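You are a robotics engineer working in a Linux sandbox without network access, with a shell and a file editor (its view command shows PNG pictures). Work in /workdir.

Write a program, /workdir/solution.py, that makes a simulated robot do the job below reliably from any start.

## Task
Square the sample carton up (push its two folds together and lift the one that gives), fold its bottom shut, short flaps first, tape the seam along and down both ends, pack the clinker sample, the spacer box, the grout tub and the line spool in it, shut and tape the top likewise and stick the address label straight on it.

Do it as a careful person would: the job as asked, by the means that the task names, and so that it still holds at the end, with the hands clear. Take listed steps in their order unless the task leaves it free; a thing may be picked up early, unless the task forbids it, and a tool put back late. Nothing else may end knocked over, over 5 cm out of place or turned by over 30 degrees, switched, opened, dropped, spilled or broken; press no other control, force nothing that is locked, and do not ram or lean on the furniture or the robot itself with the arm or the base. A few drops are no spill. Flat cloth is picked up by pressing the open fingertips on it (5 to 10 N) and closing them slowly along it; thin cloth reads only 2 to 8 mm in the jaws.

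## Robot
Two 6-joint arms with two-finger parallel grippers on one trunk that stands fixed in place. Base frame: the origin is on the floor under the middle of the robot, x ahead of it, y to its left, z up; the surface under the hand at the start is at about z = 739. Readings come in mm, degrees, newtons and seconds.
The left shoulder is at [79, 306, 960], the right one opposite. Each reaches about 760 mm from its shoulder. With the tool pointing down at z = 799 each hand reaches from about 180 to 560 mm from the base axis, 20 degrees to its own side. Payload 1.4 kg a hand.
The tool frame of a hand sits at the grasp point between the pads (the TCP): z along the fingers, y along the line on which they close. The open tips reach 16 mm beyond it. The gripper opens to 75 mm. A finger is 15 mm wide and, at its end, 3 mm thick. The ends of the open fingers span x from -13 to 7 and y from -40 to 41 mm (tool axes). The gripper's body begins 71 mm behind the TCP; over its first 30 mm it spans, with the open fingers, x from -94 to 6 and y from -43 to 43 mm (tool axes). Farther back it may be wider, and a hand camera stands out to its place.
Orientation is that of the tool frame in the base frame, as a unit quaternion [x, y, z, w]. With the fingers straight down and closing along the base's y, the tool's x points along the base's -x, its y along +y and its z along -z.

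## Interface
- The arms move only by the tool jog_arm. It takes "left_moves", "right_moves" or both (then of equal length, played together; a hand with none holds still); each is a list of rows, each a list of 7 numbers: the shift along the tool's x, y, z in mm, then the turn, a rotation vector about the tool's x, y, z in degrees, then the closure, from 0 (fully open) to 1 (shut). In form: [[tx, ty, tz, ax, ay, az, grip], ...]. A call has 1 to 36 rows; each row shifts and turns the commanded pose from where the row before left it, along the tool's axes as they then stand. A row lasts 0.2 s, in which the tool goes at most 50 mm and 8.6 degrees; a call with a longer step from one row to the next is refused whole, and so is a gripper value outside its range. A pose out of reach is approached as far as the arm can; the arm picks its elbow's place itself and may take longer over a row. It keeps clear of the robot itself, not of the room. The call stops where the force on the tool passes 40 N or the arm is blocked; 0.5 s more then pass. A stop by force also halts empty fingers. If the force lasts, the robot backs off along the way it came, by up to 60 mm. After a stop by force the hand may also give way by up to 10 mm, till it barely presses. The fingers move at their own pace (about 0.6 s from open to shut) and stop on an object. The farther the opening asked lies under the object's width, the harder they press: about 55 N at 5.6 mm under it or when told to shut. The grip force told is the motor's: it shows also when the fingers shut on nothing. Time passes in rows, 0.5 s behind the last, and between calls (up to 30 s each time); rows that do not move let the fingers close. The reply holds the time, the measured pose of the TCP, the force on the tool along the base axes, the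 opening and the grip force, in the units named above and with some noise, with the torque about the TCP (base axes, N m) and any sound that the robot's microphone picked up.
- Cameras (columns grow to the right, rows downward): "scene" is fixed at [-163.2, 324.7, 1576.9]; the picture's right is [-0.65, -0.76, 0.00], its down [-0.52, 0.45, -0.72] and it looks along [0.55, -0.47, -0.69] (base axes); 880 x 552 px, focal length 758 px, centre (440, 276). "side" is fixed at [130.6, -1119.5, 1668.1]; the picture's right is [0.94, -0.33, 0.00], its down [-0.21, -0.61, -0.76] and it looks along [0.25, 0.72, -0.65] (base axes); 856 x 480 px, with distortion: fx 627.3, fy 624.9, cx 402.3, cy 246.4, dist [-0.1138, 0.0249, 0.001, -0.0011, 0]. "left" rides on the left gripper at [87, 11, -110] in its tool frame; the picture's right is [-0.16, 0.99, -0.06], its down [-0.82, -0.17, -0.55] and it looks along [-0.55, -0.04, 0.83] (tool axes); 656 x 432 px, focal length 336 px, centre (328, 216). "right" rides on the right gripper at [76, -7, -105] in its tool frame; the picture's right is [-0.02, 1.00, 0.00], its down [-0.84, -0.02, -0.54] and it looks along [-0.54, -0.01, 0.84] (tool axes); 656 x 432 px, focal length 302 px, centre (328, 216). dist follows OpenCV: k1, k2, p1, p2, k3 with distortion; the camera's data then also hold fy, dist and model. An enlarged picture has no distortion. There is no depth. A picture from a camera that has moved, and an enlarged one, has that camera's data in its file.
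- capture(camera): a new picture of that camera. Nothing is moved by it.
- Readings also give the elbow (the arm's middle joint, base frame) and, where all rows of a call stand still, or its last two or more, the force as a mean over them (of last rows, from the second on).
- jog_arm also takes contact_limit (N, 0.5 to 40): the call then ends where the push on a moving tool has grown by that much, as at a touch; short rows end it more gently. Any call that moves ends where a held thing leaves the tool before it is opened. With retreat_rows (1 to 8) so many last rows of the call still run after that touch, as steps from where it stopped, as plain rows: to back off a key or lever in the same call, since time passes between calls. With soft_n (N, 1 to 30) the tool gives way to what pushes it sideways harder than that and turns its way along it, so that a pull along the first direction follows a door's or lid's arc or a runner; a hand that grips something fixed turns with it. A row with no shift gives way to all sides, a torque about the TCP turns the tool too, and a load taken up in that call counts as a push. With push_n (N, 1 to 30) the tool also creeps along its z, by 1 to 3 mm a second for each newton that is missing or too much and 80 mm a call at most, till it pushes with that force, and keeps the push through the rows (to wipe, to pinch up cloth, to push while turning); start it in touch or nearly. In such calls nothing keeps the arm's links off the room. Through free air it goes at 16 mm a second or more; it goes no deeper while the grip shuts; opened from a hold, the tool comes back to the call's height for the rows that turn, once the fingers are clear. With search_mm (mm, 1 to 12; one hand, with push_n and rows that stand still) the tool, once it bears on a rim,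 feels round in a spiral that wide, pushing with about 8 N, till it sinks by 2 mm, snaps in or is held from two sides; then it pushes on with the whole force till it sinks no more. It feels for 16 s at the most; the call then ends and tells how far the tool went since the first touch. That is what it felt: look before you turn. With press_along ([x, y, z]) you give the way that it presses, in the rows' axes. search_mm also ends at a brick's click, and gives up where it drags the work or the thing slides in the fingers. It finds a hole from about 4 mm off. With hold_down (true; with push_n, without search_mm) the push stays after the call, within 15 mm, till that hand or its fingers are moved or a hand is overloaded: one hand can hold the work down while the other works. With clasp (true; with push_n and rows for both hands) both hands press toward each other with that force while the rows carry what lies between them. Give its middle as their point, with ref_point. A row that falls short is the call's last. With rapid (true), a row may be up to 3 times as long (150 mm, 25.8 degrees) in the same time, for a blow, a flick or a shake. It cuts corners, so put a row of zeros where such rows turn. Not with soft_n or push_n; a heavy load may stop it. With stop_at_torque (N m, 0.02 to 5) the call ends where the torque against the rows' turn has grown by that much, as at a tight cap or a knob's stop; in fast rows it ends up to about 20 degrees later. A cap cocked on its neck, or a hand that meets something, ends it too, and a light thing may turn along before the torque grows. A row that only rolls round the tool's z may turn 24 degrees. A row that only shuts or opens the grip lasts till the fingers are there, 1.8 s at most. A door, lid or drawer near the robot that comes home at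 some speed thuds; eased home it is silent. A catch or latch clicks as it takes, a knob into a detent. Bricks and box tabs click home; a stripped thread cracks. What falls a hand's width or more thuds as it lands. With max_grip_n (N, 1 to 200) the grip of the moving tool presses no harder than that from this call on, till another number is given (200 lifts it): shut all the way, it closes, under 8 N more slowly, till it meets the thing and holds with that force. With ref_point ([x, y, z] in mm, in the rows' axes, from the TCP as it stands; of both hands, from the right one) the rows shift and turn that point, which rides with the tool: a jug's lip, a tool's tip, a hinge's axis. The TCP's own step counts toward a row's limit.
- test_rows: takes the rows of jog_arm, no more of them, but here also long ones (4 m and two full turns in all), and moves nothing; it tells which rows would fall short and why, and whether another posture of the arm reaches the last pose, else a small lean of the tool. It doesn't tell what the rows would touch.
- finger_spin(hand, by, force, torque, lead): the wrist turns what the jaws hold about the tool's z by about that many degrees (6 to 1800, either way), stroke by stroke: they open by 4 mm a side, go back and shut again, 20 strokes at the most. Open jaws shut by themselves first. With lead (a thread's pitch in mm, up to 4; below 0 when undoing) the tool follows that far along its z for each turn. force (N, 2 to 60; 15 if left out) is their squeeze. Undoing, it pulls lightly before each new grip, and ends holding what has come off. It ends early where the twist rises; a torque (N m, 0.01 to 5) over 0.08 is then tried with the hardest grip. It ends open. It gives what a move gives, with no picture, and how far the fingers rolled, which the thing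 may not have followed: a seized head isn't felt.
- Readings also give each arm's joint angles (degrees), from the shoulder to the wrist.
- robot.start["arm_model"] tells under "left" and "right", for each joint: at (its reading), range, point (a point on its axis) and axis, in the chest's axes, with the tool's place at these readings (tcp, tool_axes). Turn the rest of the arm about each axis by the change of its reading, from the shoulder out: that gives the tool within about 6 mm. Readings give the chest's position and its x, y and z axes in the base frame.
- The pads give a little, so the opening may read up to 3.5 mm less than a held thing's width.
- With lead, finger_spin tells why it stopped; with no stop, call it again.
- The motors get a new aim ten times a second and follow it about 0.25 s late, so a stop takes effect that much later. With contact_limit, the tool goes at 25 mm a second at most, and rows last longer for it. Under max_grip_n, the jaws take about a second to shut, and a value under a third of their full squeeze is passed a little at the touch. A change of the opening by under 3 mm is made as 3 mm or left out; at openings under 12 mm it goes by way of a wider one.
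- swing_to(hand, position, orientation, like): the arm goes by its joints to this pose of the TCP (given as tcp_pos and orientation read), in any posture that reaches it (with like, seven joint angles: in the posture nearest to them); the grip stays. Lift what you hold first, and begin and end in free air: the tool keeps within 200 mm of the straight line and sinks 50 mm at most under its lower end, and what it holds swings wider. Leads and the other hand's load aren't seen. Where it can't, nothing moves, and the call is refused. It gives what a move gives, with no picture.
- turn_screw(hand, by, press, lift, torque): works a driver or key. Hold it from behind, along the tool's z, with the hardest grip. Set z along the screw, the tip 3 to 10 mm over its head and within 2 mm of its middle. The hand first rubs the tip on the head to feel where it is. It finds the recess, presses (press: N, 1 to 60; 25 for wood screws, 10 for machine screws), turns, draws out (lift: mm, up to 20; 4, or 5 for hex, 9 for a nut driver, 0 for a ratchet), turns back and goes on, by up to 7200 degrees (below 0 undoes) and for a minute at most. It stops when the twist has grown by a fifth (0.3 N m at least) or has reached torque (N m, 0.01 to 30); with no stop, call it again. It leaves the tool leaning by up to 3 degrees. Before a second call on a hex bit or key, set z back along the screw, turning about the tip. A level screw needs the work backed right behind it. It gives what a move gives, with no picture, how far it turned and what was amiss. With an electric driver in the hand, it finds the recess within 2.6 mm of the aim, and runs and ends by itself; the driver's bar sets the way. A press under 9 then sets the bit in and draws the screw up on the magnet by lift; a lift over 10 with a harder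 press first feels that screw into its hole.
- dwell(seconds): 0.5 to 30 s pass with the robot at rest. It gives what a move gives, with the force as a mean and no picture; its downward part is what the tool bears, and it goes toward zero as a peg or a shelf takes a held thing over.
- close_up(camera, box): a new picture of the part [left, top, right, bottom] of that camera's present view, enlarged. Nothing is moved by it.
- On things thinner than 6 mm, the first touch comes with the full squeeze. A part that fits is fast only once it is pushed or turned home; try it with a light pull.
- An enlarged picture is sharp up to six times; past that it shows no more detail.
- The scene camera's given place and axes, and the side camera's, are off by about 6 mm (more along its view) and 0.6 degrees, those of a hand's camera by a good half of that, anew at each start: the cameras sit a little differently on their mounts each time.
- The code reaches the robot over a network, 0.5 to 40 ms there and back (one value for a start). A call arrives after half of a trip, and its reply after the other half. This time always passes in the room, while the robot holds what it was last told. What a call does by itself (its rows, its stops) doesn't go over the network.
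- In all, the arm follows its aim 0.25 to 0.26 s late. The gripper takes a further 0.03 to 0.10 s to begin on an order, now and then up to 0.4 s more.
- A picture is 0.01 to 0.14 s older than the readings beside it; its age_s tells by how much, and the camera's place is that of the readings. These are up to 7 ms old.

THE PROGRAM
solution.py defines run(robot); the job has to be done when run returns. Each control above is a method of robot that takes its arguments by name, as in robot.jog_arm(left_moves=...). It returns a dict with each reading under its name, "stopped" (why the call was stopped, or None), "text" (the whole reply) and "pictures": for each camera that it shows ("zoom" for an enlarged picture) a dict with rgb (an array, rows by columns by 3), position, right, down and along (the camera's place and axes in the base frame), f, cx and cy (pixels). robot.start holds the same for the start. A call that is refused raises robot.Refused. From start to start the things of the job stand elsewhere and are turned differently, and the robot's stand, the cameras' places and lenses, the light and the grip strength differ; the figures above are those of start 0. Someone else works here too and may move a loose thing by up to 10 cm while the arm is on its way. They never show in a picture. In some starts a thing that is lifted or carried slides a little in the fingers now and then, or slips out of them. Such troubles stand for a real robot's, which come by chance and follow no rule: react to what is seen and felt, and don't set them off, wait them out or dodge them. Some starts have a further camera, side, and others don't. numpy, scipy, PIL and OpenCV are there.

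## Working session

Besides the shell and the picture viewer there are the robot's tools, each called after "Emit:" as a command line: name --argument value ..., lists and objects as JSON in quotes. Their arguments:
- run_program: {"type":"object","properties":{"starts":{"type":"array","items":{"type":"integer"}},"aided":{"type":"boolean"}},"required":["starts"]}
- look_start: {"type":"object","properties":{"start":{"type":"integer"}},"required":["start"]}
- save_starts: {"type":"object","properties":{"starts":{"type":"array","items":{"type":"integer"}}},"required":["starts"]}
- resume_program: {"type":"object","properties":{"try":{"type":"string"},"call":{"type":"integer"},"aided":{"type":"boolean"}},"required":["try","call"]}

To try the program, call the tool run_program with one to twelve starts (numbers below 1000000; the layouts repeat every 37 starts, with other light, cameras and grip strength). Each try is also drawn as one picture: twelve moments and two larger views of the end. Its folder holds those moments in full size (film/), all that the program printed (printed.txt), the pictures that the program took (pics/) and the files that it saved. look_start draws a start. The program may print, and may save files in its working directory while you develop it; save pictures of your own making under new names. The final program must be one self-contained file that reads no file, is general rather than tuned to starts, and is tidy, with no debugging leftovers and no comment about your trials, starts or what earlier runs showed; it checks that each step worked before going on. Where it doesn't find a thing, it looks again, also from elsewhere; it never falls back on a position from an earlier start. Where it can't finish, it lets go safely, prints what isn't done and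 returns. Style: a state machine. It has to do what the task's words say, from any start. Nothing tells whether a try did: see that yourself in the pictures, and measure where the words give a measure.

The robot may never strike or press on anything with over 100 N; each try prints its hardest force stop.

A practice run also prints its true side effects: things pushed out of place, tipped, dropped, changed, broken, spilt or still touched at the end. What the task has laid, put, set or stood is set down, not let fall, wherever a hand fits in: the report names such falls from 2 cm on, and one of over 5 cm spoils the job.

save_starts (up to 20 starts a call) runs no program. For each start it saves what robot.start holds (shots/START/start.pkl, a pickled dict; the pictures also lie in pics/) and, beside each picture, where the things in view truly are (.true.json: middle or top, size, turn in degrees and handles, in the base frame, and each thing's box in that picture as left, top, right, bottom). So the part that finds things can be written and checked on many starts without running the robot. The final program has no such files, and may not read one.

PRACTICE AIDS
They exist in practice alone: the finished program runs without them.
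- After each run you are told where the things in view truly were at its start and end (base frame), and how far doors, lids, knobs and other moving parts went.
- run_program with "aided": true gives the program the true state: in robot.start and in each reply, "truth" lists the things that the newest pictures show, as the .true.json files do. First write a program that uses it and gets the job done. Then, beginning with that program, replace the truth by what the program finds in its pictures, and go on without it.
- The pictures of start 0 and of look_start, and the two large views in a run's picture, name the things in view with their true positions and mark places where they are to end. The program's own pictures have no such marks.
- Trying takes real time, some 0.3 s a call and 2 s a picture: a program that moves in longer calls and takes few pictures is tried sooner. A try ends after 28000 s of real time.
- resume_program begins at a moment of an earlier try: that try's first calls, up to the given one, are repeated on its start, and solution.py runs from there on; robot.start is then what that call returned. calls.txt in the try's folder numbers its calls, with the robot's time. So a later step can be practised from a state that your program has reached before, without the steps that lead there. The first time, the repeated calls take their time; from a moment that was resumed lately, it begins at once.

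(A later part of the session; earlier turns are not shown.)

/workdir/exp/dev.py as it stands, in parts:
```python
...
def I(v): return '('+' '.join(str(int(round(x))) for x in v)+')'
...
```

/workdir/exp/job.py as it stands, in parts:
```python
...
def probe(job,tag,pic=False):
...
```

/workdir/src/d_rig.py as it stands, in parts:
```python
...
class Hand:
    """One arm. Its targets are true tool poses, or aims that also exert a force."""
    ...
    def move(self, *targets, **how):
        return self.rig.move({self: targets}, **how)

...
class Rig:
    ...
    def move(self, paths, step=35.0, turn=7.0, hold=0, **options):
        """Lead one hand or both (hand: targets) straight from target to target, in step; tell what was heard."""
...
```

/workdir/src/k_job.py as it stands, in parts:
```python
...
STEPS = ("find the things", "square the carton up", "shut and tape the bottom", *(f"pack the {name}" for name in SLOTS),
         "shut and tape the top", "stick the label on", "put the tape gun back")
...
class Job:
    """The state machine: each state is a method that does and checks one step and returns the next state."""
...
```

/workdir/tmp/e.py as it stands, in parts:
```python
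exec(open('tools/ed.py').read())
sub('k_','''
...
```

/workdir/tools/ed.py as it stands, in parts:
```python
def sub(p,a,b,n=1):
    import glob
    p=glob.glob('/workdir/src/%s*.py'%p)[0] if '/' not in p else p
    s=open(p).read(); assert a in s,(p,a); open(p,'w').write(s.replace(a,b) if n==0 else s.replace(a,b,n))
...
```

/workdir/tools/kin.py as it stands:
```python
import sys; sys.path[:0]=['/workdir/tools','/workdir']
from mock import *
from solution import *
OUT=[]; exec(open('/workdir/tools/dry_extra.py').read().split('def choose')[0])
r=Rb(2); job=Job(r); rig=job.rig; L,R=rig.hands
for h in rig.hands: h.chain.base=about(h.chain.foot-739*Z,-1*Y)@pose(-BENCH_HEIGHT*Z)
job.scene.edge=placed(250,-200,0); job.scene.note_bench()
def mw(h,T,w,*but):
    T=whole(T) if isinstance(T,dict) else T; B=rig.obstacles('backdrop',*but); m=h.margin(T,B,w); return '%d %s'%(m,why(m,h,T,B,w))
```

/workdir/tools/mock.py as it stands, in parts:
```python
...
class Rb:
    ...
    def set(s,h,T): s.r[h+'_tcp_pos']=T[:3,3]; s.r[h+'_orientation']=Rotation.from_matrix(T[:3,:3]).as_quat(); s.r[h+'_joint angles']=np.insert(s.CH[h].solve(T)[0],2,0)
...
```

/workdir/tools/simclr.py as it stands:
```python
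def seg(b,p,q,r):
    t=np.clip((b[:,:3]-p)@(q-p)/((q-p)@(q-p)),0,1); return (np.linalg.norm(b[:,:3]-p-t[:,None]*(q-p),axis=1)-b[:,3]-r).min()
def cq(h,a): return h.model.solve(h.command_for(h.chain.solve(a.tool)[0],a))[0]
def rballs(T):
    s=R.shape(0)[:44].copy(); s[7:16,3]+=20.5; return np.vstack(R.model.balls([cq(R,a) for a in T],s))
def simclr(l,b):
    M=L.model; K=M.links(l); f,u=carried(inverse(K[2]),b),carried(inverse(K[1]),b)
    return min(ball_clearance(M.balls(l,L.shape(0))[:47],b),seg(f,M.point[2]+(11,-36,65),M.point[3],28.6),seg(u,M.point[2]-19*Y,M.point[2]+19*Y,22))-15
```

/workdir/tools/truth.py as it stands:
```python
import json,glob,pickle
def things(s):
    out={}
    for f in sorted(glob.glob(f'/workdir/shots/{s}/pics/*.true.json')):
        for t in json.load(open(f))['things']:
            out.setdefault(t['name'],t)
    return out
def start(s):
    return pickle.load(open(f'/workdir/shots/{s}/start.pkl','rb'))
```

```bash
cd /workdir && cat src/j_porter.py tools/dry.py tools/dry_extra.py
```

```text
# ---------------------------------------------------------------- carrying things

Handling = collections.namedtuple("Handling", "width squeeze weight centre balls grips turns")
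Transfer = collections.namedtuple("Transfer", "name hand grip take put goal site margin")
Site = collections.namedtuple("Site", "places floor descent play enough", defaults=(0.0, (70 * Z, 20 * Z), 10.0, 14.0))
Site.__doc__ = """Where a thing may be set down: places (x, y, yaw), their height, the way down, the jaws' play, the room asked."""
LOADS = {"clinker sample": (30, 2.5), "grout tub": (12, 0.8), "line spool": (15, 0.5), "spacer box": (10, 0.5)}  # squeeze, weight
REST = {"left": pose((260, 400, 210), pointing(20)), "right": pose((210, -490, 210), pointing(-50))}
WORKING_GRIP = pose((-86, HANDLE[1], 28), pointing(0, 10, 180))


def outline(blocks, spacing=14):
    """Small balls along the edges of blocks."""
    points = np.vstack([apply(block.frame, edge_marks(block, spacing)[0] * block.half) for block in blocks])
    return np.column_stack([points, np.ones(len(points))])


def handling(name, place):
    """How a thing is held; its centre, its balls and the grips (tool poses) are given from under its middle."""
    if name == GUN:
        grips = [WORKING_GRIP, *(pose((x, HANDLE[1], 28), pointing(0, tilt)) for x, tilt in ((-92, 30), (-86, 45), (-106, 15)))]
        return Handling(21, 200, 4.5, vec(-14, -10, 29), carried(pose(29 * Z), gun_balls()), grips, (0,))
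    width, height = place[-2:]
    tilts = (*sorted(range(-35, 36, 5), key=abs), 45, 55)
    grips = [pose((0, 0, max(height - 7, 22) + abs(tilt) / 9), pointing(0, tilt)) for tilt in tilts]
    return Handling(width, *LOADS[name], height / 2 * Z, outline(KINDS[name].shape(0, 0, 0, *place[3:])[:1]), grips,
                    range(0, 360, 15 if len(place) == 5 else 180))


class Porter:
    """Takes loose things up and sets them down."""

    def __init__(self, rig, scene):
        self.rig, self.scene, self.under_way = rig, scene, None

    def stance(self, hand, name, grip, site):
        """The best tool pose for holding a thing by a grip at one of a site's places, that place, and its margin."""
        how, blocks = handling(name, self.scene.places[name]), self.rig.obstacles("backdrop", name)

        def tools():
            for lean, place, turn in itertools.product(sorted(range(-25, 26, 5), key=abs), site.places, how.turns):
                yield placed(*place[:2], place[2] + turn, site.floor) @ about(grip[:3, 3], lean * X) @ grip, place, lean

        def score(option):
            tool, _, lean = option
            margin = hand.margin([tool, *(shifted(tool, up) for up in site.descent)], blocks, how.width + site.play)
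            return min(margin, site.enough + 4) - abs(lean) * site.enough / 70

        (tool, place, _), margin = best_of(tools(), score, site.enough)
        return tool, place, margin

    def pick_up(self, hand, name, grip, place):
        return self.stance(hand, name, grip, Site([place], play=18.0))

    def plan(self, name, hands, site, grips=None):
        """The best way for one of the hands to bring a thing to a site."""
        place = self.scene.places[name]

        def transfers():
            for hand, grip in itertools.product(hands, grips or handling(name, place).grips):
                take, _, first = self.pick_up(hand, name, grip, place)
                put, goal, second = self.stance(hand, name, grip, site) if first > -3 else (None, None, first)
                yield Transfer(name, hand, grip, take, put, goal, site, min(first, second))

        return best_of(transfers(), lambda transfer: transfer.margin, site.enough)[0]

    def approach(self, name, planner):
        """Bring a hand over a thing, look again, and plan anew for as long as the thing turns out to lie elsewhere."""
        for _ in range(4):
            transfer, before = planner(), self.scene.places[name]
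            if transfer.margin < -3:
                raise Trouble(f"no hand can get at the {name}")
            hand = transfer.hand
            hand.travel(shifted(transfer.take, 70 * Z), 75)
            hand.settle()
            if self.scene.locate(name, hand) < 6:
                now = self.scene.places[name]
                turn = wrap(now[2] - before[2], 180) if len(KINDS[name].yaws) > 1 else 0
                take = placed(*now[:2], turn) @ inverse(placed(*before[:2], 0)) @ transfer.take
                if gap(hand.tool, take)[0] > 80:
                    hand.travel(shifted(take, 70 * Z))
                return transfer._replace(take=take)
        raise Trouble(f"the {name} does not stay in its place")

    def take(self, transfer):
        name, hand, grip, tool = transfer[:4]
        how = handling(name, self.scene.places[name])
        hand.jaws = min(75, how.width + 18)
        hand.move(shifted(tool, 45 * Z), step=8)
        hand.settle()
        hand.move(tool, step=10)
        hand.settle()
        hand.grip(0, how.squeeze, hold=3)
        if abs(hand.width - how.width) > 7:
            hand.grip(min(75, how.width + 18))
            hand.move(shifted(tool, 70 * Z), step=15)
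            raise Trouble(f"the {hand.side} hand did not get the {name}")
        del self.rig.things[name]
        self.under_way = transfer
        self.hold(name, hand, grip)
        hand.move(shifted(tool, 70 * Z), step=12)

    def hold(self, name, hand, grip):
        how = handling(name, self.scene.places[name])
        hand.carry(carried(inverse(grip), how.balls), how.weight, apply(inverse(grip), how.centre))

    def true_grip(self, transfer):
        """The grip as the cameras show it, for a thing may slide in the fingers."""
        name, hand, grip = transfer[:3]
        blocks, tool = KINDS[name].shape(0, 0, 0, *self.scene.places[name][3:]), hand.tool

        def slid(*slip):
            return grip @ pose(slip[:3], rot(slip[3:]))

        hand.carry()
        views = self.scene.glance((tool @ inverse(grip))[:3, 3], 200)
        slip, quality = fit(lambda *slip: [block.moved(tool @ inverse(slid(*slip))) for block in blocks],
                            np.zeros(6), (6, 1, 4, 0.5, 4, 0.5), views, self.rig.obstacles("bench", "backdrop"))
        seen_slip(self, name, slip, quality, views, [block.moved(tool @ inverse(slid(*slip))) for block in blocks], hand, grip)
        grip = slid(*slip) if quality > 0.3 else grip
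        self.hold(name, hand, grip)
        return grip

    def put(self, transfer):
        name, hand, site = transfer.name, transfer.hand, transfer.site
        load = carried(transfer.put, hand.load)
        tool = shifted(transfer.put, (site.floor - 1 - (load[:, 2] - load[:, 3]).min()) * Z)
        way = [shifted(tool, up) for up in site.descent]
        hand.travel(way[0], step=25)
        for stop in way[1:]:
            hand.move(stop, step=15)
            hand.settle()
        hand.move(tool, step=6, hold=1)
        if hand.tool[2, 3] > tool[2, 3] + 16:
            raise Trouble(f"something is in the way of the {name}")
        hand.carry()
        hand.move(tool, step=5)
        hand.grip(hand.width + 11, hold=2)
        self.scene.note(name, (*transfer.goal[:3], *self.scene.places[name][3:]), site.floor)
        self.under_way = None
        hand.move(*way[::-1], step=15)

    def break_off(self):
        """Put a thing that is under way back where it lay, or look for it if it has slipped out."""
        transfer = self.under_way
        name, hand, place = transfer.name, transfer.hand, self.scene.places[transfer.name]
        if hand.width > 8:
            self.put(transfer._replace(put=transfer.take, goal=place, site=Site([place])))
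            return
        self.under_way = None
        hand.carry()
        below = hand.tool @ inverse(transfer.grip)
        self.scene.note(name, (*below[:2, 3], heading(below[:, 0]), *place[3:]))
        self.scene.locate(name, hand)

    def bring(self, name, hands, site):
        def planner():
            transfer = self.plan(name, hands, site)
            transfer.hand.other.travel(REST[transfer.hand.other.side])
            return transfer

        transfer = self.approach(name, planner)
        self.take(transfer)
        self.put(transfer)
        return transfer.hand

    def free_places(self, name, places, keep_out):
        """Those of the places (x, y, yaw) where a thing lies on the bench, clear of other things and of some balls."""
        sizes, others = self.scene.places[name][3:], self.rig.obstacles("bench", "backdrop", name)
        balls, on_bench = handling(name, self.scene.places[name]).balls, inverse(self.scene.edge)
        known = carried(on_bench, outline(self.rig.obstacles("bench", "backdrop")))[:, 1]
        for room, place in itertools.product((20, 9), places):
            there = carried(placed(*place), balls)
            inward, along = carried(on_bench, there).T[:2]
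            if 10 < inward.min() and inward.max() < 350 and known.min() < along.min() and along.max() < known.max() + 10:
                if block_clearance(there, others) > room and block_clearance(keep_out, KINDS[name].shape(*place, *sizes)) > 10:
                    yield place
# kinematic dry run of the job on layouts: dry.py [-v] [layouts]
import sys,os; os.environ['OMP_NUM_THREADS']='1'; sys.path[:0]=['/workdir/tools','/workdir']
from mock import *
import pickle, time, traceback
from multiprocessing import Pool
LAY=pickle.load(open('/workdir/tmp/lay.pkl','rb')); V='-v' in sys.argv; OUT=[]
S.print=lambda *a:OUT.append(' '.join(map(str,a))) if V else None
def survey(self):
    self.edge=S.placed(*LAY[K]['edge']); self.note_bench(); return []
def find(self,name,views,*a):
    if name not in self.places:
        p=LAY[K][name]
        if name=='crayon pack' and p[1]<LAY[K]['label feeder'][1]+120: return False
        if len(p)==5: p=p*[1,1,0,1,1]
        self.note(name,p)
    return True
S.Scene.survey=survey; S.Scene.find=find; S.Scene.track=lambda self,*a,**k:True; S.Porter.true_grip=lambda s,t:t.grip
S.Rig.see=lambda *a:None; S.Rig.close_ups=lambda *a:[]
_grip=S.Hand.grip; _take=S.Porter.take; HELD={}
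def take(self,t):
    name,hand=t[:2]
    HELD[hand.side]=S.handling(name,self.scene.places[name]).width; OUT.append(hand.side[0].upper()+':'+name.split()[-1][:3]); _take(self,t)
S.Porter.take=take
_t=S.Hand.take
def t(self,r):
    _t(self,r)
    if getattr(self,'jaws',9)<1: self.width=HELD.get(self.side,3); HELD[self.side+'x']=1
    elif HELD.pop(self.side+'x',0): HELD.pop(self.side,0)
S.Hand.take=t
_ch=S.choose
def choose(options,score,purpose,enough=15.,least=-3.):
    b,top=S.best_of(options,score,enough)
    if top<min(enough,5): OUT.append('[%s %d]'%(purpose,top))
    if top<least: raise S.Trouble('no room')
    return b
S.choose=choose
_ap=S.Porter.approach
def ap(self,name,pl):
    t=_ap(self,name,pl)
    if t.margin<8: OUT.append('[%d]'%t.margin)
    return t
S.Porter.approach=ap
exec(open('/workdir/tools/dry_extra.py').read())
def one(k):
    global K; K=k; OUT.clear(); HELD.clear(); r=Rb(k); t0=time.time()
    try: S.run(r)
    except S.Trouble as e: OUT.append('FAIL '+'>'.join(f.name for f in traceback.extract_tb(e.__traceback__) if f.name not in('one','run','_','<lambda>','choose','ap'))+': '+str(e))
    return f"{k} n{r._n} {time.time()-t0:.0f}s W{S.WORK_PLACES.index(S.JOB.work_place)} "+('\n' if V else ' ').join(OUT)
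if __name__=='__main__':
    ks=[int(a) for a in sys.argv[1:] if a!='-v'] or range(37)
    for o in (Pool(2).imap(one,ks) if len(ks)>1 else map(one,ks)): print(o)
_mg=S.Hand.margin; SEEN=[]
def mg(self,targets,blocks=None,width=None):
    m=_mg(self,targets,blocks,width); SEEN.append((m,self,list(targets),blocks,width)); return m
S.Hand.margin=mg
def why(m,h,T,blocks,width):
    worst=(999,)
    for i,t in enumerate(T):
        q,s=h.chain.solve(S.as_aim(t).tool); r=h.chain.range; d=np.minimum(q-r[:,0],r[:,1]-q)
        worst=min(worst,(3*s-300*(s<0),i,'j%d'%d.argmin() if d.min()<=s+1e-6 else 'far'))
        b=h.chain.balls(q,h.shape(width)); names={id(x):n[-6:] for n,B in h.rig.things.items() for x in B}
        part=lambda k:'cam' if k<4 else 'motor' if k<7 else 'palm' if k<16 else 'fing' if k<len(b)-14-len(h.load) else 'load' if k<len(b)-14 else 'wrist' if k<len(b)-11 else 'arm'
        for x,off,bb in [(x,0,b) for x in (h.rig.obstacles() if blocks is None else blocks)]+[(x,15,b[:-3]) for x in S.trunk(h.chain.base)]:
            c=x.distance(bb[:,:3])-bb[:,3]-off; worst=min(worst,(c.min(),i,part(c.argmin())+'-'+('trunk' if off else names.get(id(x),'?'))))
    return '%s#%d/%d:%s'%(h.side[0],worst[1],len(T),worst[2])
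def choose(options,score,purpose,enough=15.,least=-3.):
    b,top=S.best_of(options,score,enough)
    if top<min(enough,5) and not(purpose[:6]=='square' and top>=least):
        SEEN.clear(); score(b)
        w=min(SEEN,key=lambda s:s[0]) if SEEN else None
        OUT.append('[%s %d %s]'%(purpose[:14],top,why(*w) if w and w[0]<top+7 else 'other'))
    if top<least: raise S.Trouble('no room')
    return b
S.choose=choose

_ps=S.Job.plan_squaring
def ps(self):
    p=_ps(self); f=lambda A:'%d/%d/%d'%(round(S.wrap(S.heading(A[:,1]),180)),round(np.degrees(np.arcsin(abs(A[2,1])))),round(S.atan2(A[2,0],-A[2,2])))
    t='sq %s %s'%tuple(map(f,p.axes.values())) if p.place is self.scene.carton.place else S.I(p.place-self.scene.carton.place)
    if t not in OUT: OUT.append(t)
    return p
S.Job.plan_squaring=ps

import draw as DR, cv2
_fp=S.Porter.free_places
def fp(self,name,places,keep):
    cv2.imwrite('/workdir/tmp/k%d.png'%K,DR.draw(self.rig.things,self.scene.edge,'%d %s'%(K,name),keep[keep[:,2]-keep[:,3]<45])); return _fp(self,name,places,keep)
S.Porter.free_places=fp
```

```bash
cd /workdir && cat exp/job.py exp/dev.py tools/mock.py tools/mk.sh tools/logs.sh; cat src/j_squaring.py
```

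```text
# ---- dev logging
STOP=None; STRICT=False; GAUGE=[np.eye(4)]; LAST={}; NPIC=[0]
def oracle(T):
    P={k[14:]:v for k,v in T.items() if k.startswith('sample carton ')}
    th=[P[k]['now'] if k!='back wall' else 180-P[k]['now'] for k in P if k.endswith('wall')]
    th=th[0] if th else LAST.get('th',90); LAST['th']=th
    d=vec(sin(th),-cos(th),0); n=vec(cos(th),sin(th),0)
    W={'left':(110*Y+2*n,-n),'right':(-110*Y-2*n,n),'front':(-80*d-2*X,X),'back':(80*d+2*X,-X)}
    m,w=[],[]
    if 'sample carton' in T: m+=[W['front'][0]]; w+=[T['sample carton']['centre']]
    for k,v in P.items():
        k=k.split()
        if k[0]=='inside': continue
        c,inw=W[k[0]]
        if k[1]=='wall': m+=[c,c+60*Z]; w+=[v['centre'],np.array(v['centre'])+60*np.array(v['axis'])]
        else:
            e=Z if k[1]=='bottom' else -Z; pv=c+e*(46.5 if k[0] in SIDES else 50.5); f=v['now']
            m+=[pv,pv+40*(e*cos(f)+inw*sin(f)),pv+60*np.cross(e,inw)]; w+=[v['pivot'],v['centre'],np.array(v['pivot'])+60*np.array(v['axis'])]
    if len(m)<3: return None,th,{}
    m,w=np.array(m),np.array(w,float); A=Rotation.align_vectors(w-w.mean(0),m-m.mean(0))[0].as_matrix()
    return GAUGE[0]@pose(w.mean(0)-A@m.mean(0),A),th,{k[:-5]:v['now'] for k,v in P.items() if k.endswith('flap')}
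def true_place(n):
    t=TRUTH.get({'tape gun':'red tape gun','spare roll':'spare tape roll','label feeder':'address label'}.get(n,n))
    if t is None: return np.zeros(3)
    p=vec(*t['centre']); yaw=t['yaw']
    if n=='tape gun': p=np.array(t['handles'][0])+rot(yaw*Z)@vec(128,24,0)
    if n in('sample carton','label feeder'): yaw+=90
    return vec(*apply(GAUGE[0],p)[:2],yaw+heading(GAUGE[0][:3,0]))
def fresh(job):
    for k in [k for k in TRUTH if k.startswith('sample carton')]: del TRUTH[k]
def true_carton(job):
    B,th,F=oracle(TRUTH)
    if B is None: return None,'unseen'
    c=job.scene.carton; names=[w+' bottom' for w in ('left','right','front','back')]
    if c.sealed: B=B@pose(axes=rot(180*Y)); names=[w+' top' for w in ('left','right','back','front')]
    D=inverse(c.frame)@B
    return B,f"d{I(D[:3,3])}{I(turn_of(D))} W{th:.0f} F "+' '.join('%.0f'%F[n] if n in F else '?' for n in names)
def probe(job,tag,pic=False):
    if OFFLINE or not TRUTH: return
    rig=job.rig; fresh(job); v=rig.close_ups(job.scene.carton.frame[:3,3],230) if pic else rig.see('scene'); B,s=true_carton(job)
    if pic: shot(tag,[cv2.resize(w.rgb,(400,400*w.rgb.shape[0]//w.rgb.shape[1])) for w in v][:1])
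    c=job.scene.carton.frame if B is None else B
    H=[f"{h.side[0].upper()}{I(apply(inverse(c)@h.tool,TIP))}f{I(h.force@c[:3,:3])}w{h.width:.1f}" for h in rig.hands if norm(h.tool[:3,3]-c[:3,3])<290]
    if job.porter.under_way and job.porter.under_way.name==GUN:
        G=inverse(c)@rig.right.tool@inverse(shifted(LAST.get('grip',WORKING_GRIP),-29*Z)); H=H[:1]+['roller'+I(apply(G,ROLLER)),'lean %.0f'%atan2(-G[1,0],-G[2,0]),'f'+I(rig.right.force@c[:3,:3])]
    if s==LAST.get('s'): s=''
    else: LAST['s']=s
    print(' ',rig.robot._n,tag,s,*H,rig.heard[LAST.get('h',0):]); LAST['h']=len(rig.heard)
def shot(tag,ims):
    NPIC[0]+=1; sheet(ims,'p%02d_%s.png'%(NPIC[0],tag),len(ims))
def wrap_method(cls,name):
    def deco(f):
        old=getattr(cls,name); new=functools.wraps(old)(lambda *a,**k:f(old,*a,**k)); setattr(cls,name,new)
    return deco
@wrap_method(Scene,'track')
def _(old,self,*a,**k):
    fresh(JOB); ok=old(self,*a,**k); c=self.carton
    print(' ',self.rig.robot._n,'track',I(c.place),'W%.0f'%c.corner,I(c.flaps),'q%.2f'%self.quality,'| true',true_carton(JOB)[1] if TRUTH else '')
    shot('track',[overlay(v,c.blocks(),260) for v in self.views]); save('p%02d'%NPIC[0],dict(views=self.views,carton=c,truth=dict(TRUTH),gauge=GAUGE[0],things=self.rig.things))
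    return ok
@wrap_method(Scene,'find')
def _(old,self,name,views,*a):
    first=name not in self.places; was=self.places.get(name); ok=old(self,name,views,*a)
    if (not first or not ok) and not(len(a)>1 and (not ok or norm(self.places[name][:2]-was[:2])<9)):
        e=self.places[name][:3]-true_place(name) if TRUTH and ok else np.zeros(3); e[2]=wrap(e[2],180)*(len(KINDS[name].yaws)>1)
        print(' ',self.rig.robot._n,'find',name,I(self.places.get(name,[])[:3]),'q%.2f'%self.quality,'err',I(e))
        if not ok or norm(e)>5: NPIC[0]+=1; save('f%02d'%NPIC[0],dict(views=views,name=name,places=self.places,edge=self.edge,things=self.rig.things,truth=dict(TRUTH),gauge=GAUGE[0]))
    return ok
@wrap_method(Porter,'put')
def _(old,self,t):
    old(self,t)
    if t.site.floor and TRUTH and not OFFLINE:
        TRUTH.pop(t.name,0); self.rig.see(t.hand.side); u=TRUTH.get(t.name); c=self.scene.carton
        print('  put',t.name,'m%d'%t.margin,u and I(apply(inverse(c.frame)@GAUGE[0],u['centre']))+' yaw %d'%wrap(u['yaw']-c.place[2]+90,180))
class Halt(Exception): pass
def staged(name):
    @wrap_method(Job,name)
    def _(old,self):
        if name==STOP or (name+'2'==STOP and self.scene.carton.sealed): raise Halt
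        print(self.rig.robot._n,name.upper())
        try: out=old(self)
        except Trouble as t:
            import traceback; print('  at','>'.join(f.name for f in traceback.extract_tb(t.__traceback__) if f.name not in('run','_','<lambda>','move','<genexpr>')))
            if OFFLINE or STRICT: print(t); raise Halt(t)
            if self.scene.carton: probe(self,'trouble',True)
            raise
        if name=='survey' and TRUTH and not OFFLINE:
            N=[n for n in (*LOADS,CARTON,FEEDER,'spare roll') if n in self.scene.places and (n!='spare roll' or 'spare tape roll' in TRUTH)]
            a=np.array([[*true_place(n)[:2],0] for n in N]); b=np.array([[*self.scene.places[n][:2],0] for n in N]); a0,b0=a-a.mean(0),b-b.mean(0)
            A=rot(atan2(np.cross(a0,b0)[:,2].sum(),(a0*b0).sum())*Z); GAUGE[0]=pose(b.mean(0)-A@a.mean(0)-TRUTH['spacer box']['foot_top_z'][0]*Z,A)
            print('  gauge',I(b.mean(0)-a.mean(0)),'%.1f'%heading(A[:,0]),'resid %.1f'%np.abs(a0@A.T-b0).max(),'W',self.work_place,list(self.rig.fixed))
        return out
for _n in 'recover realign hold_shut survey clear draw square stand ready_gun fold_short fold_long tape lay_gun tip_over pack label tidy'.split():
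    if hasattr(Job,_n): staged(_n)
def run(robot):
    global JOB
    JOB=Job(robot)
    try: JOB.run()
    except Halt as h:
        if OFFLINE and h.args: raise h.args[0]

_tr=[None]
@wrap_method(Rig,'jog')
def _(old,self,rows,options):
    try: return old(self,rows,options)
    finally:
        if not OFFLINE:
            if _tr[0] is None: _tr[0]=open('trace.txt','w')
            f=sys._getframe(); N=[]
            while f: N+=[f.f_code.co_name]*(f.f_code.co_name not in('_','<lambda>','run','move','<module>')); f=f.f_back
            s=''; T={t['name']:t for t in self.last}; c=JOB.scene.carton; B=np.eye(4)
            if c is not None:
                B=c.frame
                if any(k.startswith('sample carton') for k in T):
                    fresh(JOB); TRUTH.update(T); s=true_carton(JOB)[1]
            H=[f"{h.side[0].upper()}{I(apply(inverse(B)@h.tool,TIP))}e{I((h.tool-p[-1][1].tool)[:3,3]@B[:3,:3])}f{I(h.force@B[:3,:3])}w{h.width:.1f}" for h,p in rows.items()]
            builtins.print(self.robot._n-1,'<'.join(N[:2]),*H,s,self.heard[LAST.get('t',0):],'|',*[I(h.joints)+I(h.model.solve(p[-1][0])[0]) for h,p in rows.items()],file=_tr[0],flush=True); LAST['t']=len(self.heard)
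def seen_slip(porter,name,slip,q,views,blocks,hand,grip):
    t=TRUTH.get({'tape gun':'red tape gun'}.get(name,name)); s=''; LAST['grip']=grip@pose(slip[:3],rot(slip[3:]))
    if t: s=I(apply(grip@inverse(hand.tool)@GAUGE[0],t['centre']))+''.join(I(apply(grip@inverse(hand.tool)@GAUGE[0],h)) for h in t.get('handles',[]))
    print('  slip',name,I(slip),'q%.2f'%q,'true centre',s); shot('slip',[overlay(v,blocks,260) for v in views])
@wrap_method(Scene,'tape_shows')
def _(old,self):
    if OFFLINE: return True,True
    f=lambda c:'-' if c is None else str(min(9,int(c*40)))
    print('  tape',*(''.join(f(self.contrast((0,y,z),45)) for z in range(45,-20,-5)) for y in (END+3,-END-3)),old(self)); return old(self)

# ---- dev harness
np.set_printoptions(precision=1, suppress=True, linewidth=200)
import pickle, builtins, os, time, sys, io, zlib, base64
OFFLINE=os.path.exists('tools/mk.sh')
_log=[None]; CALL0=0; STATE=None
def print(*a):
    if OFFLINE: return builtins.print(*a)
    if _log[0] is None: _log[0]=open('log.txt','w')
    builtins.print(*a,file=_log[0],flush=True)
def I(v): return '('+' '.join(str(int(round(x))) for x in v)+')'
class _P(pickle.Pickler):
    def persistent_id(s,o):
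        if isinstance(o,type) or callable(o):
            n=getattr(o,'__name__',None)
            if n in globals() and globals()[n] is o and getattr(o,'__module__',None)==__name__: return n
class _U(pickle.Unpickler):
    def persistent_load(s,n): return globals()[n]
def dumps(o): b=io.BytesIO(); _P(b).dump(o); return b.getvalue()
def loads(b): return _U(io.BytesIO(b)).load()
def save(n,o):
    if not OFFLINE: open(n+'.pkl','wb').write(zlib.compress(dumps(o),1))
def load(p): return loads(zlib.decompress(open(p,'rb').read()))
TRUTH={}
_call=Rig.call
def call(self,c,**k):
    r=_call(self,c,**k)
    for t in r.get('truth',[]): TRUTH[t['name']]=t
    self.last=r.get('truth',[]); self.heard=getattr(self,'heard','')+str(r.get('heard','')).replace('rip','r').replace(', ','')
    for key,v in r.items():
        if 'leant' in key or 'out of reach' in key: print('   >> #',self.robot._n+CALL0-1,key,v)
    return r
Rig.call=call
def guarded(f):
    def run(robot):
        try: f(robot)
        except Exception as e:
            if OFFLINE: raise
            import traceback; print('>'.join(f.name for f in traceback.extract_tb(e.__traceback__) if f.name not in('run','_','<lambda>')) if isinstance(e,Trouble) else ''.join(traceback.format_exc().splitlines(True)[-9:]))
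    return run
def overlay(v,blocks,size=330,pad=1.25,others=()):
    P=np.vstack([apply(b.frame,edge_marks(b,7)[0]*b.half) for b in blocks]); u=v.project(P); ok=u[:,0]>-999
    if not ok.any(): return np.zeros((size,size,3),np.uint8)
    w=np.clip(u[ok],0,v.rgb.shape[1::-1]); c=(w.min(0)+w.max(0))/2; r=max(20,(w.max(0)-w.min(0)).max()/2*pad); k=size/2/r
    im=cv2.warpAffine(v.rgb,np.array([[k,0,size/2-k*c[0]],[0,k,size/2-k*c[1]]]),(size,size))
    for p in u[in_sight(v,P,[*blocks,*others])]: cv2.circle(im,tuple(np.rint((p-c)*k+size/2).astype(int).tolist()),1,(0,255,255),-1)
    return im
def sheet(ims,name,cols=4):
    ims=list(ims); ims+=[ims[0]*0]*(-len(ims)%cols); cv2.imwrite(name,np.vstack([np.hstack(ims[i:i+cols]) for i in range(0,len(ims),cols)])[...,::-1])
import sys; sys.path[:0]=['/workdir/tools','/workdir']
import truth as TR, solution as S, numpy as np
from scipy.spatial.transform import Rotation
class Rb:
    _n=0; rows=0
    class Refused(Exception): pass
    def __init__(s,k):
        s.start=TR.start(k); s.r=dict(s.start); s.CH={h:S.Chain(s.start['arm_model'][h],S.vec(*s.start['chest position'])) for h in S.SIDES}
    def set(s,h,T): s.r[h+'_tcp_pos']=T[:3,3]; s.r[h+'_orientation']=Rotation.from_matrix(T[:3,:3]).as_quat(); s.r[h+'_joint angles']=np.insert(s.CH[h].solve(T)[0],2,0)
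    def jog_arm(s,**k):
        s._n+=1
        for h in S.SIDES:
            T=S.pose(s.r[h+'_tcp_pos'],Rotation.from_quat(s.r[h+'_orientation']).as_matrix())
            for row in k.get(h+'_moves',[]):
                if S.norm(row[:3])>50 or S.norm(row[3:6])>8.6: raise s.Refused(str(row))
                T=T@S.pose(row[:3],S.rot(row[3:6])); s.r[h+'_gripper_width']=75*(1-row[6]); s.rows+=1
            s.set(h,T)
        return dict(s.r)
    def test_rows(s,**k): return dict(text='ok')
    def swing_to(s,hand,position,orientation,**k):
        s._n+=1; s.set(hand,S.pose(position,Rotation.from_quat(orientation).as_matrix())); return dict(s.r)
    def dwell(s,**k): s._n+=1; return dict(s.r)
    def capture(s,**k): s._n+=1; return dict(s.r)
    def close_up(s,camera,**k): s._n+=1; return dict(s.r,pictures={'zoom':s.r['pictures'][camera]})
#!/bin/bash
# usage: [STOP=state] mk.sh : builds solution.py from src/*.py + dev logging
cd /workdir; (cat src/*.py exp/dev.py exp/job.py "$@"; [ -n "$STOP" ] && echo "STOP='$STOP'"; echo "run=guarded(run)") > solution.py; python3 -m py_compile solution.py && echo built
#!/bin/bash
# logs of the last run_program call; optional grep pattern from which on to show
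cd /workdir; n=$(ls runs | tail -1 | cut -d_ -f1); for d in runs/${n}_*; do echo "== $d"; if [ -n "$1" ]; then sed -n "/$1/,\$p" $d/log.txt | grep . || tail -4 $d/log.txt; else cat $d/log.txt; fi | grep -v '^ *[~^]*$' | sed 's/ -0\b/ 0/g; s/w0\.0//g; s/ F [0? ]\{7\} / /' | cut -c1-200; done


# ---------------------------------------------------------------- squaring the carton up

OPENING = ((0, 2), (6, 2.8), (12, 3.7), (17, 4.5), (21, 6), (18, 9), (14, 14), (11, 22), (10, 32), (9, 44))  # newtons, degrees
PUSHES = ((1.5, 1), (4, 1.2), (0, 1.3), (6, 1.4))  # how much higher and harder each attempt pushes
RISING = ((8, 57), (8, 70), (10, 82), (14, 92))


def foremost(way, axes):
    """From the middle of the shut fingers' end to its corner or edge that faces the other hand."""
    return np.clip(100 * way * axes[0], (-10, -3, 0), (10, 3, 0))


@functools.lru_cache(maxsize=None)
def pokes(way):
    """Tool axes in which nothing but that corner or edge meets a fold, the plainest first."""
    flanks = np.array([(x, y, -12) for x in (-23, 10) for y in (-5, 5)])
    options = [pointing(way * swing, way * lean, roll) @ rot(tilt * Y)
               for swing in (0, 25) for tilt in (0, -12, 12, -24, 24, -36, -48)
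               for lean in ((35, 48, 22, 62) if way > 0 else (16,)) for roll in (-90, 90)]
    return [axes for axes in options if (way * (flanks - foremost(way, axes)) @ axes[0]).max() < -0.4]


def fingertip(hand, frame, point, axes, force=(0, 0, 0)):
    """That corner or edge on a point, or as low over it as the bench allows; all is given in a frame."""
    spot = foremost(hand.way, axes)
    lowest = axes[2] @ spot + np.abs(axes[2]) @ (10, 3, 0) - 0.7
    return touching(hand, apply(frame, np.maximum(point, (-math.inf, -math.inf, lowest))), frame[:3, :3] @ axes,
                    frame[:3, :3] @ force, TIP + spot)


def fold_stop(hand, folds, axes, harder=1, start=2):
    """The left hand's legs in squaring: its tips stand against the left fold, at x = -110 of a frame."""
    def at(force=0, corner=2, x=0, up=0):
        push, on_bench = force * cos(0.88 * max(corner, start)), not up and axes[2] @ foremost(1, axes) > 1
        return fingertip(hand, folds, (x - 110, 0, up + 3), axes, (push, 0, -(3 + push / 5) * on_bench))

    return {"reach": [at(up=80), at(up=12), fingertip(hand, folds, (-110, 0, 0), axes, -3 * Z)],
            "aim": [at()],
            "open": [at(harder * force, corner) for force, corner in OPENING],
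            "undo": [at(8, 22), at(8), at(), at(x=-8, up=8), at(x=-20, up=80)],
            "rise": [at(*stage) for stage in RISING],
            "leave": [at(x=-8, up=8), at(x=-20, up=80)]}


def fold_push(hand, folds, axes, harder=1, start=2):
    """The right hand's legs in squaring: its tips press into the crease of the right fold and lead it up and over."""
    def at(force=0, corner=start, out=0, up=0):
        corner = max(corner, start * (out <= 0))
        slope = min(0.88 * corner, 84)
        point = (110 + (160 + out) * cos(corner), 0, up + 3 + (160 + out) * sin(corner))
        return fingertip(hand, folds, point, axes, -force * vec(cos(slope), 0, sin(slope)))

    return {"reach": [at(0, 2, 14, 70), at(0, 2, 14, 8), fingertip(hand, folds, (284, 0, 0), axes, -3 * Z)],
            "aim": [at(0, corner, 14, -0.5) for corner in np.linspace(2, start, 1 + int(start // 8))],
            "open": [at(harder * force, corner, -2) for force, corner in OPENING],
            "undo": [at(8, 22), at(8), at(), at(out=14, up=8), at(out=14, up=70)],
            "rise": [at(*stage) for stage in RISING],
            "over": [at(12, 100), at(8, 110), at(5, 122), at(4, 136)],
            "leave": [at(2, 122), at(1, 108), at(0, 94), at(0, 90, 0, 40)]}


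def dragging(hand, start, goal, spot, pitch):
    """A hand's legs in drawing the flat carton over the bench with the fingertips pressed on a spot of it."""
    def at(share, up=0, force=(0, 0, 0)):
        point = apply(blend(placed(*start), placed(*goal), share), (*spot, 10 + up))
        return touching(hand, point, pointing(hand.bearing(point), pitch), force, TIP + 10 * X)

    way = (at(1).tool - at(0).tool)[:3, 3]
    pull = 3 * way / max(norm(way), 25) - 7 * Z
    return {"reach": [at(0, 60), at(0), at(0, 0, -7 * Z)], "draw": [at(share, 0, pull) for share in (0, 0.5, 1)],
            "leave": [at(1, 0, -4 * Z), at(1), at(1, 60)]}


class Squaring:
    """A plan for opening the flat carton at a place: each hand's axes, the room that they have and the space that all takes."""

    def __init__(self, rig, place, loose):
        self.rig, self.loose = rig, loose
        self.place, self.folds = place, placed(*place[:2], place[2] - 90) @ pose(-5 * X)
        self.ways, self.axes = {rig.left: fold_stop, rig.right: fold_push}, {}
        fixed = rig.obstacles("backdrop", CARTON, GUN, *LOADS)
        self.space = np.vstack([outline(self.carton(corner).blocks(), 30) for corner in (2, 135)])
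        self.margin = block_clearance(self.space, rig.obstacles("bench", "backdrop", CARTON, GUN, *LOADS))
        for hand in rig.hands:
            if self.margin > 0:
                options = sorted(pokes(hand.way), key=lambda axes: -min(10, self.room_at_fold(hand, axes, fixed + loose)))
                self.axes[hand], margin = best_of(options, functools.partial(self.room, hand, fixed), 7)
                self.margin = min(self.margin, margin)
                self.space = np.vstack([self.space, hand.sweep(whole(self.legs(hand)), 0)])

    def allows_drawing(self, start):
        """Whether the carton can be drawn here and may end a little off; the space grows to cover that."""
        nearby = [Squaring(self.rig, self.place + vec(*miss), self.loose) for miss in ((8, 8, -2), (8, -8, 2))]
        way = [outline(flat_carton(*place), 30) for place in np.linspace(start, self.place, 5)[1:]]
        self.space = np.vstack([self.space, *way, *(plan.space for plan in nearby)])
        room = min(block_clearance(np.vstack(way), self.rig.things[FEEDER]), *(plan.margin for plan in nearby))
        return room > 2 and bool(self.drawing(start, GUN, *LOADS))

    def drawing(self, start, *but):
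        """Each hand's legs in drawing the carton here; one hand alone can shift it but not turn it."""
        blocks, (left, right) = self.rig.obstacles("backdrop", CARTON, *but), self.rig.hands
        teams = [{left: (80, 30), right: (-150, -210)}, {right: (-80, -110, -50)}]
        for team in teams[:1 + (abs(self.place[2] - start[2]) < 4)]:
            best = {hand: best_of((dragging(hand, start, self.place, (x, y), pitch)
                                   for pitch in (15, 30) for x in (0, -45, -105) for y in ys),
                                  lambda legs: hand.margin(whole(legs), blocks, 0), 8) for hand, ys in team.items()}
            if all(margin > 2 for _, margin in best.values()):
                return {hand: legs for hand, (legs, _) in best.items()}
        return {}

    def carton(self, corner):
        return Carton(*self.folds[:2, 3], self.place[2], True, False, corner)

    def legs(self, hand, offset=(0, 0, 0), harder=1, start=2):
        return self.ways[hand](hand, self.folds @ pose(offset), self.axes[hand], harder, start)

    def room_at_fold(self, hand, axes, blocks):
        return hand.margin([fingertip(hand, self.folds, (87 - 203 * hand.way, 0, 6), axes)], blocks, 0)

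    def room(self, hand, blocks, axes):
        margin = self.room_at_fold(hand, axes, blocks)
        if margin < 0:
            return margin
        legs = self.ways[hand](hand, self.folds, axes)
        body = hand.sweep(legs["rise"][-1:], 0)
        return min(hand.margin(whole(legs), blocks, 0), block_clearance(body[body[:, 3] > 8], self.carton(90).blocks()) + 7)
```

```bash
cd /workdir
cat >> tools/dry_extra.py <<'E'

S.Job.bend=lambda self,t:self.left.move(*t,step=8,turn=5,hold=2)
S.Hand.lag=lambda self,*a:(0,0)
E
tools/mk.sh && timeout 200 python3 tools/dry.py 23 2
```

```text
built
23 n160 10s W1 sq 0/35/0 0/16/0 R:gun R:gun R:gun FAIL tape: the tape did not take
2 n152 17s W0 (-19 7 -16) L:spo sq 0/35/0 0/16/-36 R:gun FAIL tape: the tape did not take
```

```bash
cd /workdir && python3 - <<'E'
s=open('tools/mock.py').read()
s=s.replace("""            s.set(h,T)
        return dict(s.r)""","""            s.set(h,T)
        return dict(s.r,heard='rip, snap')""")
open('tools/mock.py','w').write(s)
E
timeout 560 python3 tools/dry.py 2>&1 | cut -c1-260
```

```text
0 n436 39s W2 (54 6 -3) R:gun sq 0/35/0 0/16/-36 R:gun [7] R:tub [7] R:spo [3] R:sam [2] R:box R:gun R:gun
1 n110 12s W4 sq 0/35/-24 0/16/-36 R:gun R:gun [keep the long  -112 r#1/10:far] FAIL fold_long: no room
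2 n419 41s W0 (-19 7 -16) L:spo sq 0/35/0 0/16/-36 R:gun R:tub [5] R:spo [1] R:sam [0] R:box R:gun
3 n181 22s W3 (-28 -8 8) [3] R:box sq 25/62/-24 0/16/-12 R:gun [tip the carton -100 l#7/16:far] FAIL tip_over: no room
4 n103 8s W4 (67 -16 -8) R:gun sq 0/35/-36 0/16/0 [keep the long  -112 r#1/10:far] FAIL fold_long: no room
5 n458 59s W0 sq 25/48/-36 0/16/0 L:sam R:box R:gun R:gun [6] R:tub [2] R:spo [2] R:sam [1] R:box R:gun R:gun
6 n197 20s W3 (-9 -24 3) R:gun sq 0/48/0 0/16/-24 R:gun R:gun [tip the carton -100 l#7/16:far] FAIL tip_over: no room
7 n442 37s W0 sq 0/35/0 0/16/-12 L:sam R:gun R:gun [6] R:tub [1] R:spo [5] R:sam [0] R:box R:gun R:gun
8 n412 42s W0 sq 25/48/-36 0/16/-12 L:tub R:gun [7] R:tub [3] R:spo [2] R:sam [1] R:box R:gun
9 n471 54s W0 (-24 -19 0) L:box R:gun sq 25/48/-36 0/16/-12 R:gun R:gun [7] R:tub [2] R:spo [1] R:sam [0] R:box R:gun R:gun
10 n466 46s W0 (13 -23 18) sq 25/48/0 0/16/-12 R:gun R:gun L:tub [6] R:tub [2] R:spo L:sam [1] R:sam [0] R:box R:gun R:gun
multiprocessing.pool.RemoteTraceback: 
"""
Traceback (most recent call last):
  File "/workdir/tools/dry.py", line 46, in one
    try: S.run(r)
         ~~~~~^^^
  File "/workdir/solution.py", line 2311, in run
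    try: f(robot)
         ~^^^^^^^
  File "/workdir/solution.py", line 2423, in run
    try: JOB.run()
         ~~~~~~~^^
  File "/workdir/solution.py", line 1785, in run
    state = state()
  File "/workdir/solution.py", line 2378, in <lambda>
    old=getattr(cls,name); new=functools.wraps(old)(lambda *a,**k:f(old,*a,**k)); setattr(cls,name,new)
                                                                  ~^^^^^^^^^^^^
  File "/workdir/solution.py", line 2406, in _
    try: out=old(self)
             ~~~^^^^^^
  File "/workdir/solution.py", line 1952, in draw
    probe(self, 'drawn %s %s' % tuple(I((h.tool - h.aim.tool)[:3, 3]) for h in legs))
                ~~~~~~~~~~~~~~^~~~~~~~~~~~~~~~~~~~~~~~~~~~~~~~~~~~~~~~~~~~~~~~~~~~~~
TypeError: not enough arguments for format string
"""

The above exception was the direct cause of the following exception:

Traceback (most recent call last):
  File "/workdir/tools/dry.py", line 51, in <module>
    for o in (Pool(2).imap(one,ks) if len(ks)>1 else map(one,ks)): print(o)
              ^^^^^^^^^^^^^^^^^^^^^^^^^^^^^^^^^^^^^^^^^^^^^^^^^^
TypeError: not enough arguments for format string
```

```bash
cd /workdir && python3 - <<'E'
exec(open('tools/ed.py').read())
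sub('k_',"probe(self, 'drawn %s %s' % tuple(I((h.tool - h.aim.tool)[:3, 3]) for h in legs))","probe(self, 'drawn ' + ''.join(I((h.tool - h.aim.tool)[:3, 3]) for h in legs))")
E
cat tools/ed.py; cat tools/wmap.py; echo "STRICT=True" > exp/strict.py; tools/mk.sh exp/strict.py
```

```text
def sub(p,a,b,n=1):
    import glob
    p=glob.glob('/workdir/src/%s*.py'%p)[0] if '/' not in p else p
    s=open(p).read(); assert a in s,(p,a); open(p,'w').write(s.replace(a,b) if n==0 else s.replace(a,b,n))
def between(p,a,b,new):
    import glob
    p=glob.glob('/workdir/src/%s*.py'%p)[0] if '/' not in p else p
    s=open(p).read(); i=s.index(a); j=s.index(b,i+1) if b else len(s); open(p,'w').write(s[:i]+new+s[j:])
exec(open('tools/kin.py').read()); exec(open('tools/simclr.py').read())
from multiprocessing import Pool
B=rig.things['bench']; job.scene.places[GUN]=vec(0,0,0)
def best(h,ways,w): return best_of(ways,lambda l:h.margin(whole(l),B,w),30)[1]
def ev(W):
    M={}
    for s in (False,True):
        c=Carton(*W,False,s); b=c.frame; R.carry(); m={}
        m['sf']=min(best(R,(short_fold(R,b,k,0,p) for p in (15,20,10,30,40)),40) for k in (1,-1))
        m['lf']=min(best(L,(long_fold(L,b,k,0,p) for p in (72,78,84,90)),40) for k in (1,-1))
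        m['ir']=best(R,(ironing(R,b,l) for l in (14,20,26,32)),0); m['kp']=best(R,(keeping(R,b,l) for l in (24,16,8,0)),45)
        m['fk']=best(L,(forking(L,b,p) for p in (45,52,60)),49)
        if not s: m['tip']=min(best(h,(tipping(h,b,34,*l) for l in itertools.product((80,65,50,35),(0,10,20,30,42))),75) for h in rig.hands)
        job.porter.hold(GUN,R,WORKING_GRIP); g=taping(R,b,WORKING_GRIP,.4); m['tp']=R.margin(whole(g),[],21) if 0 else min(3*R.chain.solve(a.tool)[1] for a in whole(g))
        if m['tp']>0:
            T=g['along']+g['edge']+g['end']; C=rballs(T); m['hold']=max(simclr(cq(L,pressing(L,b,(68,95),pointing(y,65,r),19)['press'][-1]),C) for y in (-120,-135) for r in (-70,-90))
        M.update({k+'BT'[s]:v for k,v in m.items()})
    k=min(M,key=M.get); return '%d:%s'%(W[2],'%d%s'%(M[k]+100*(M[k]<-99),k) if M[k]<25 else 'ok')
G=[(425,-270),(445,-250),(470,-250),(450,-220),(470,-225),(450,-190),(470,-195),(490,-195),(510,-185),(470,-160),(490,-150),(510,-150)]
J=[(x,y,round(heading(vec(x-79,y+306))+d)) for x,y in G for d in (14,17,20,23,26,29)]
with Pool() as p: o=p.map(ev,J)
for i,g in enumerate(G): print(g,*o[6*i:6*i+6])
built
```

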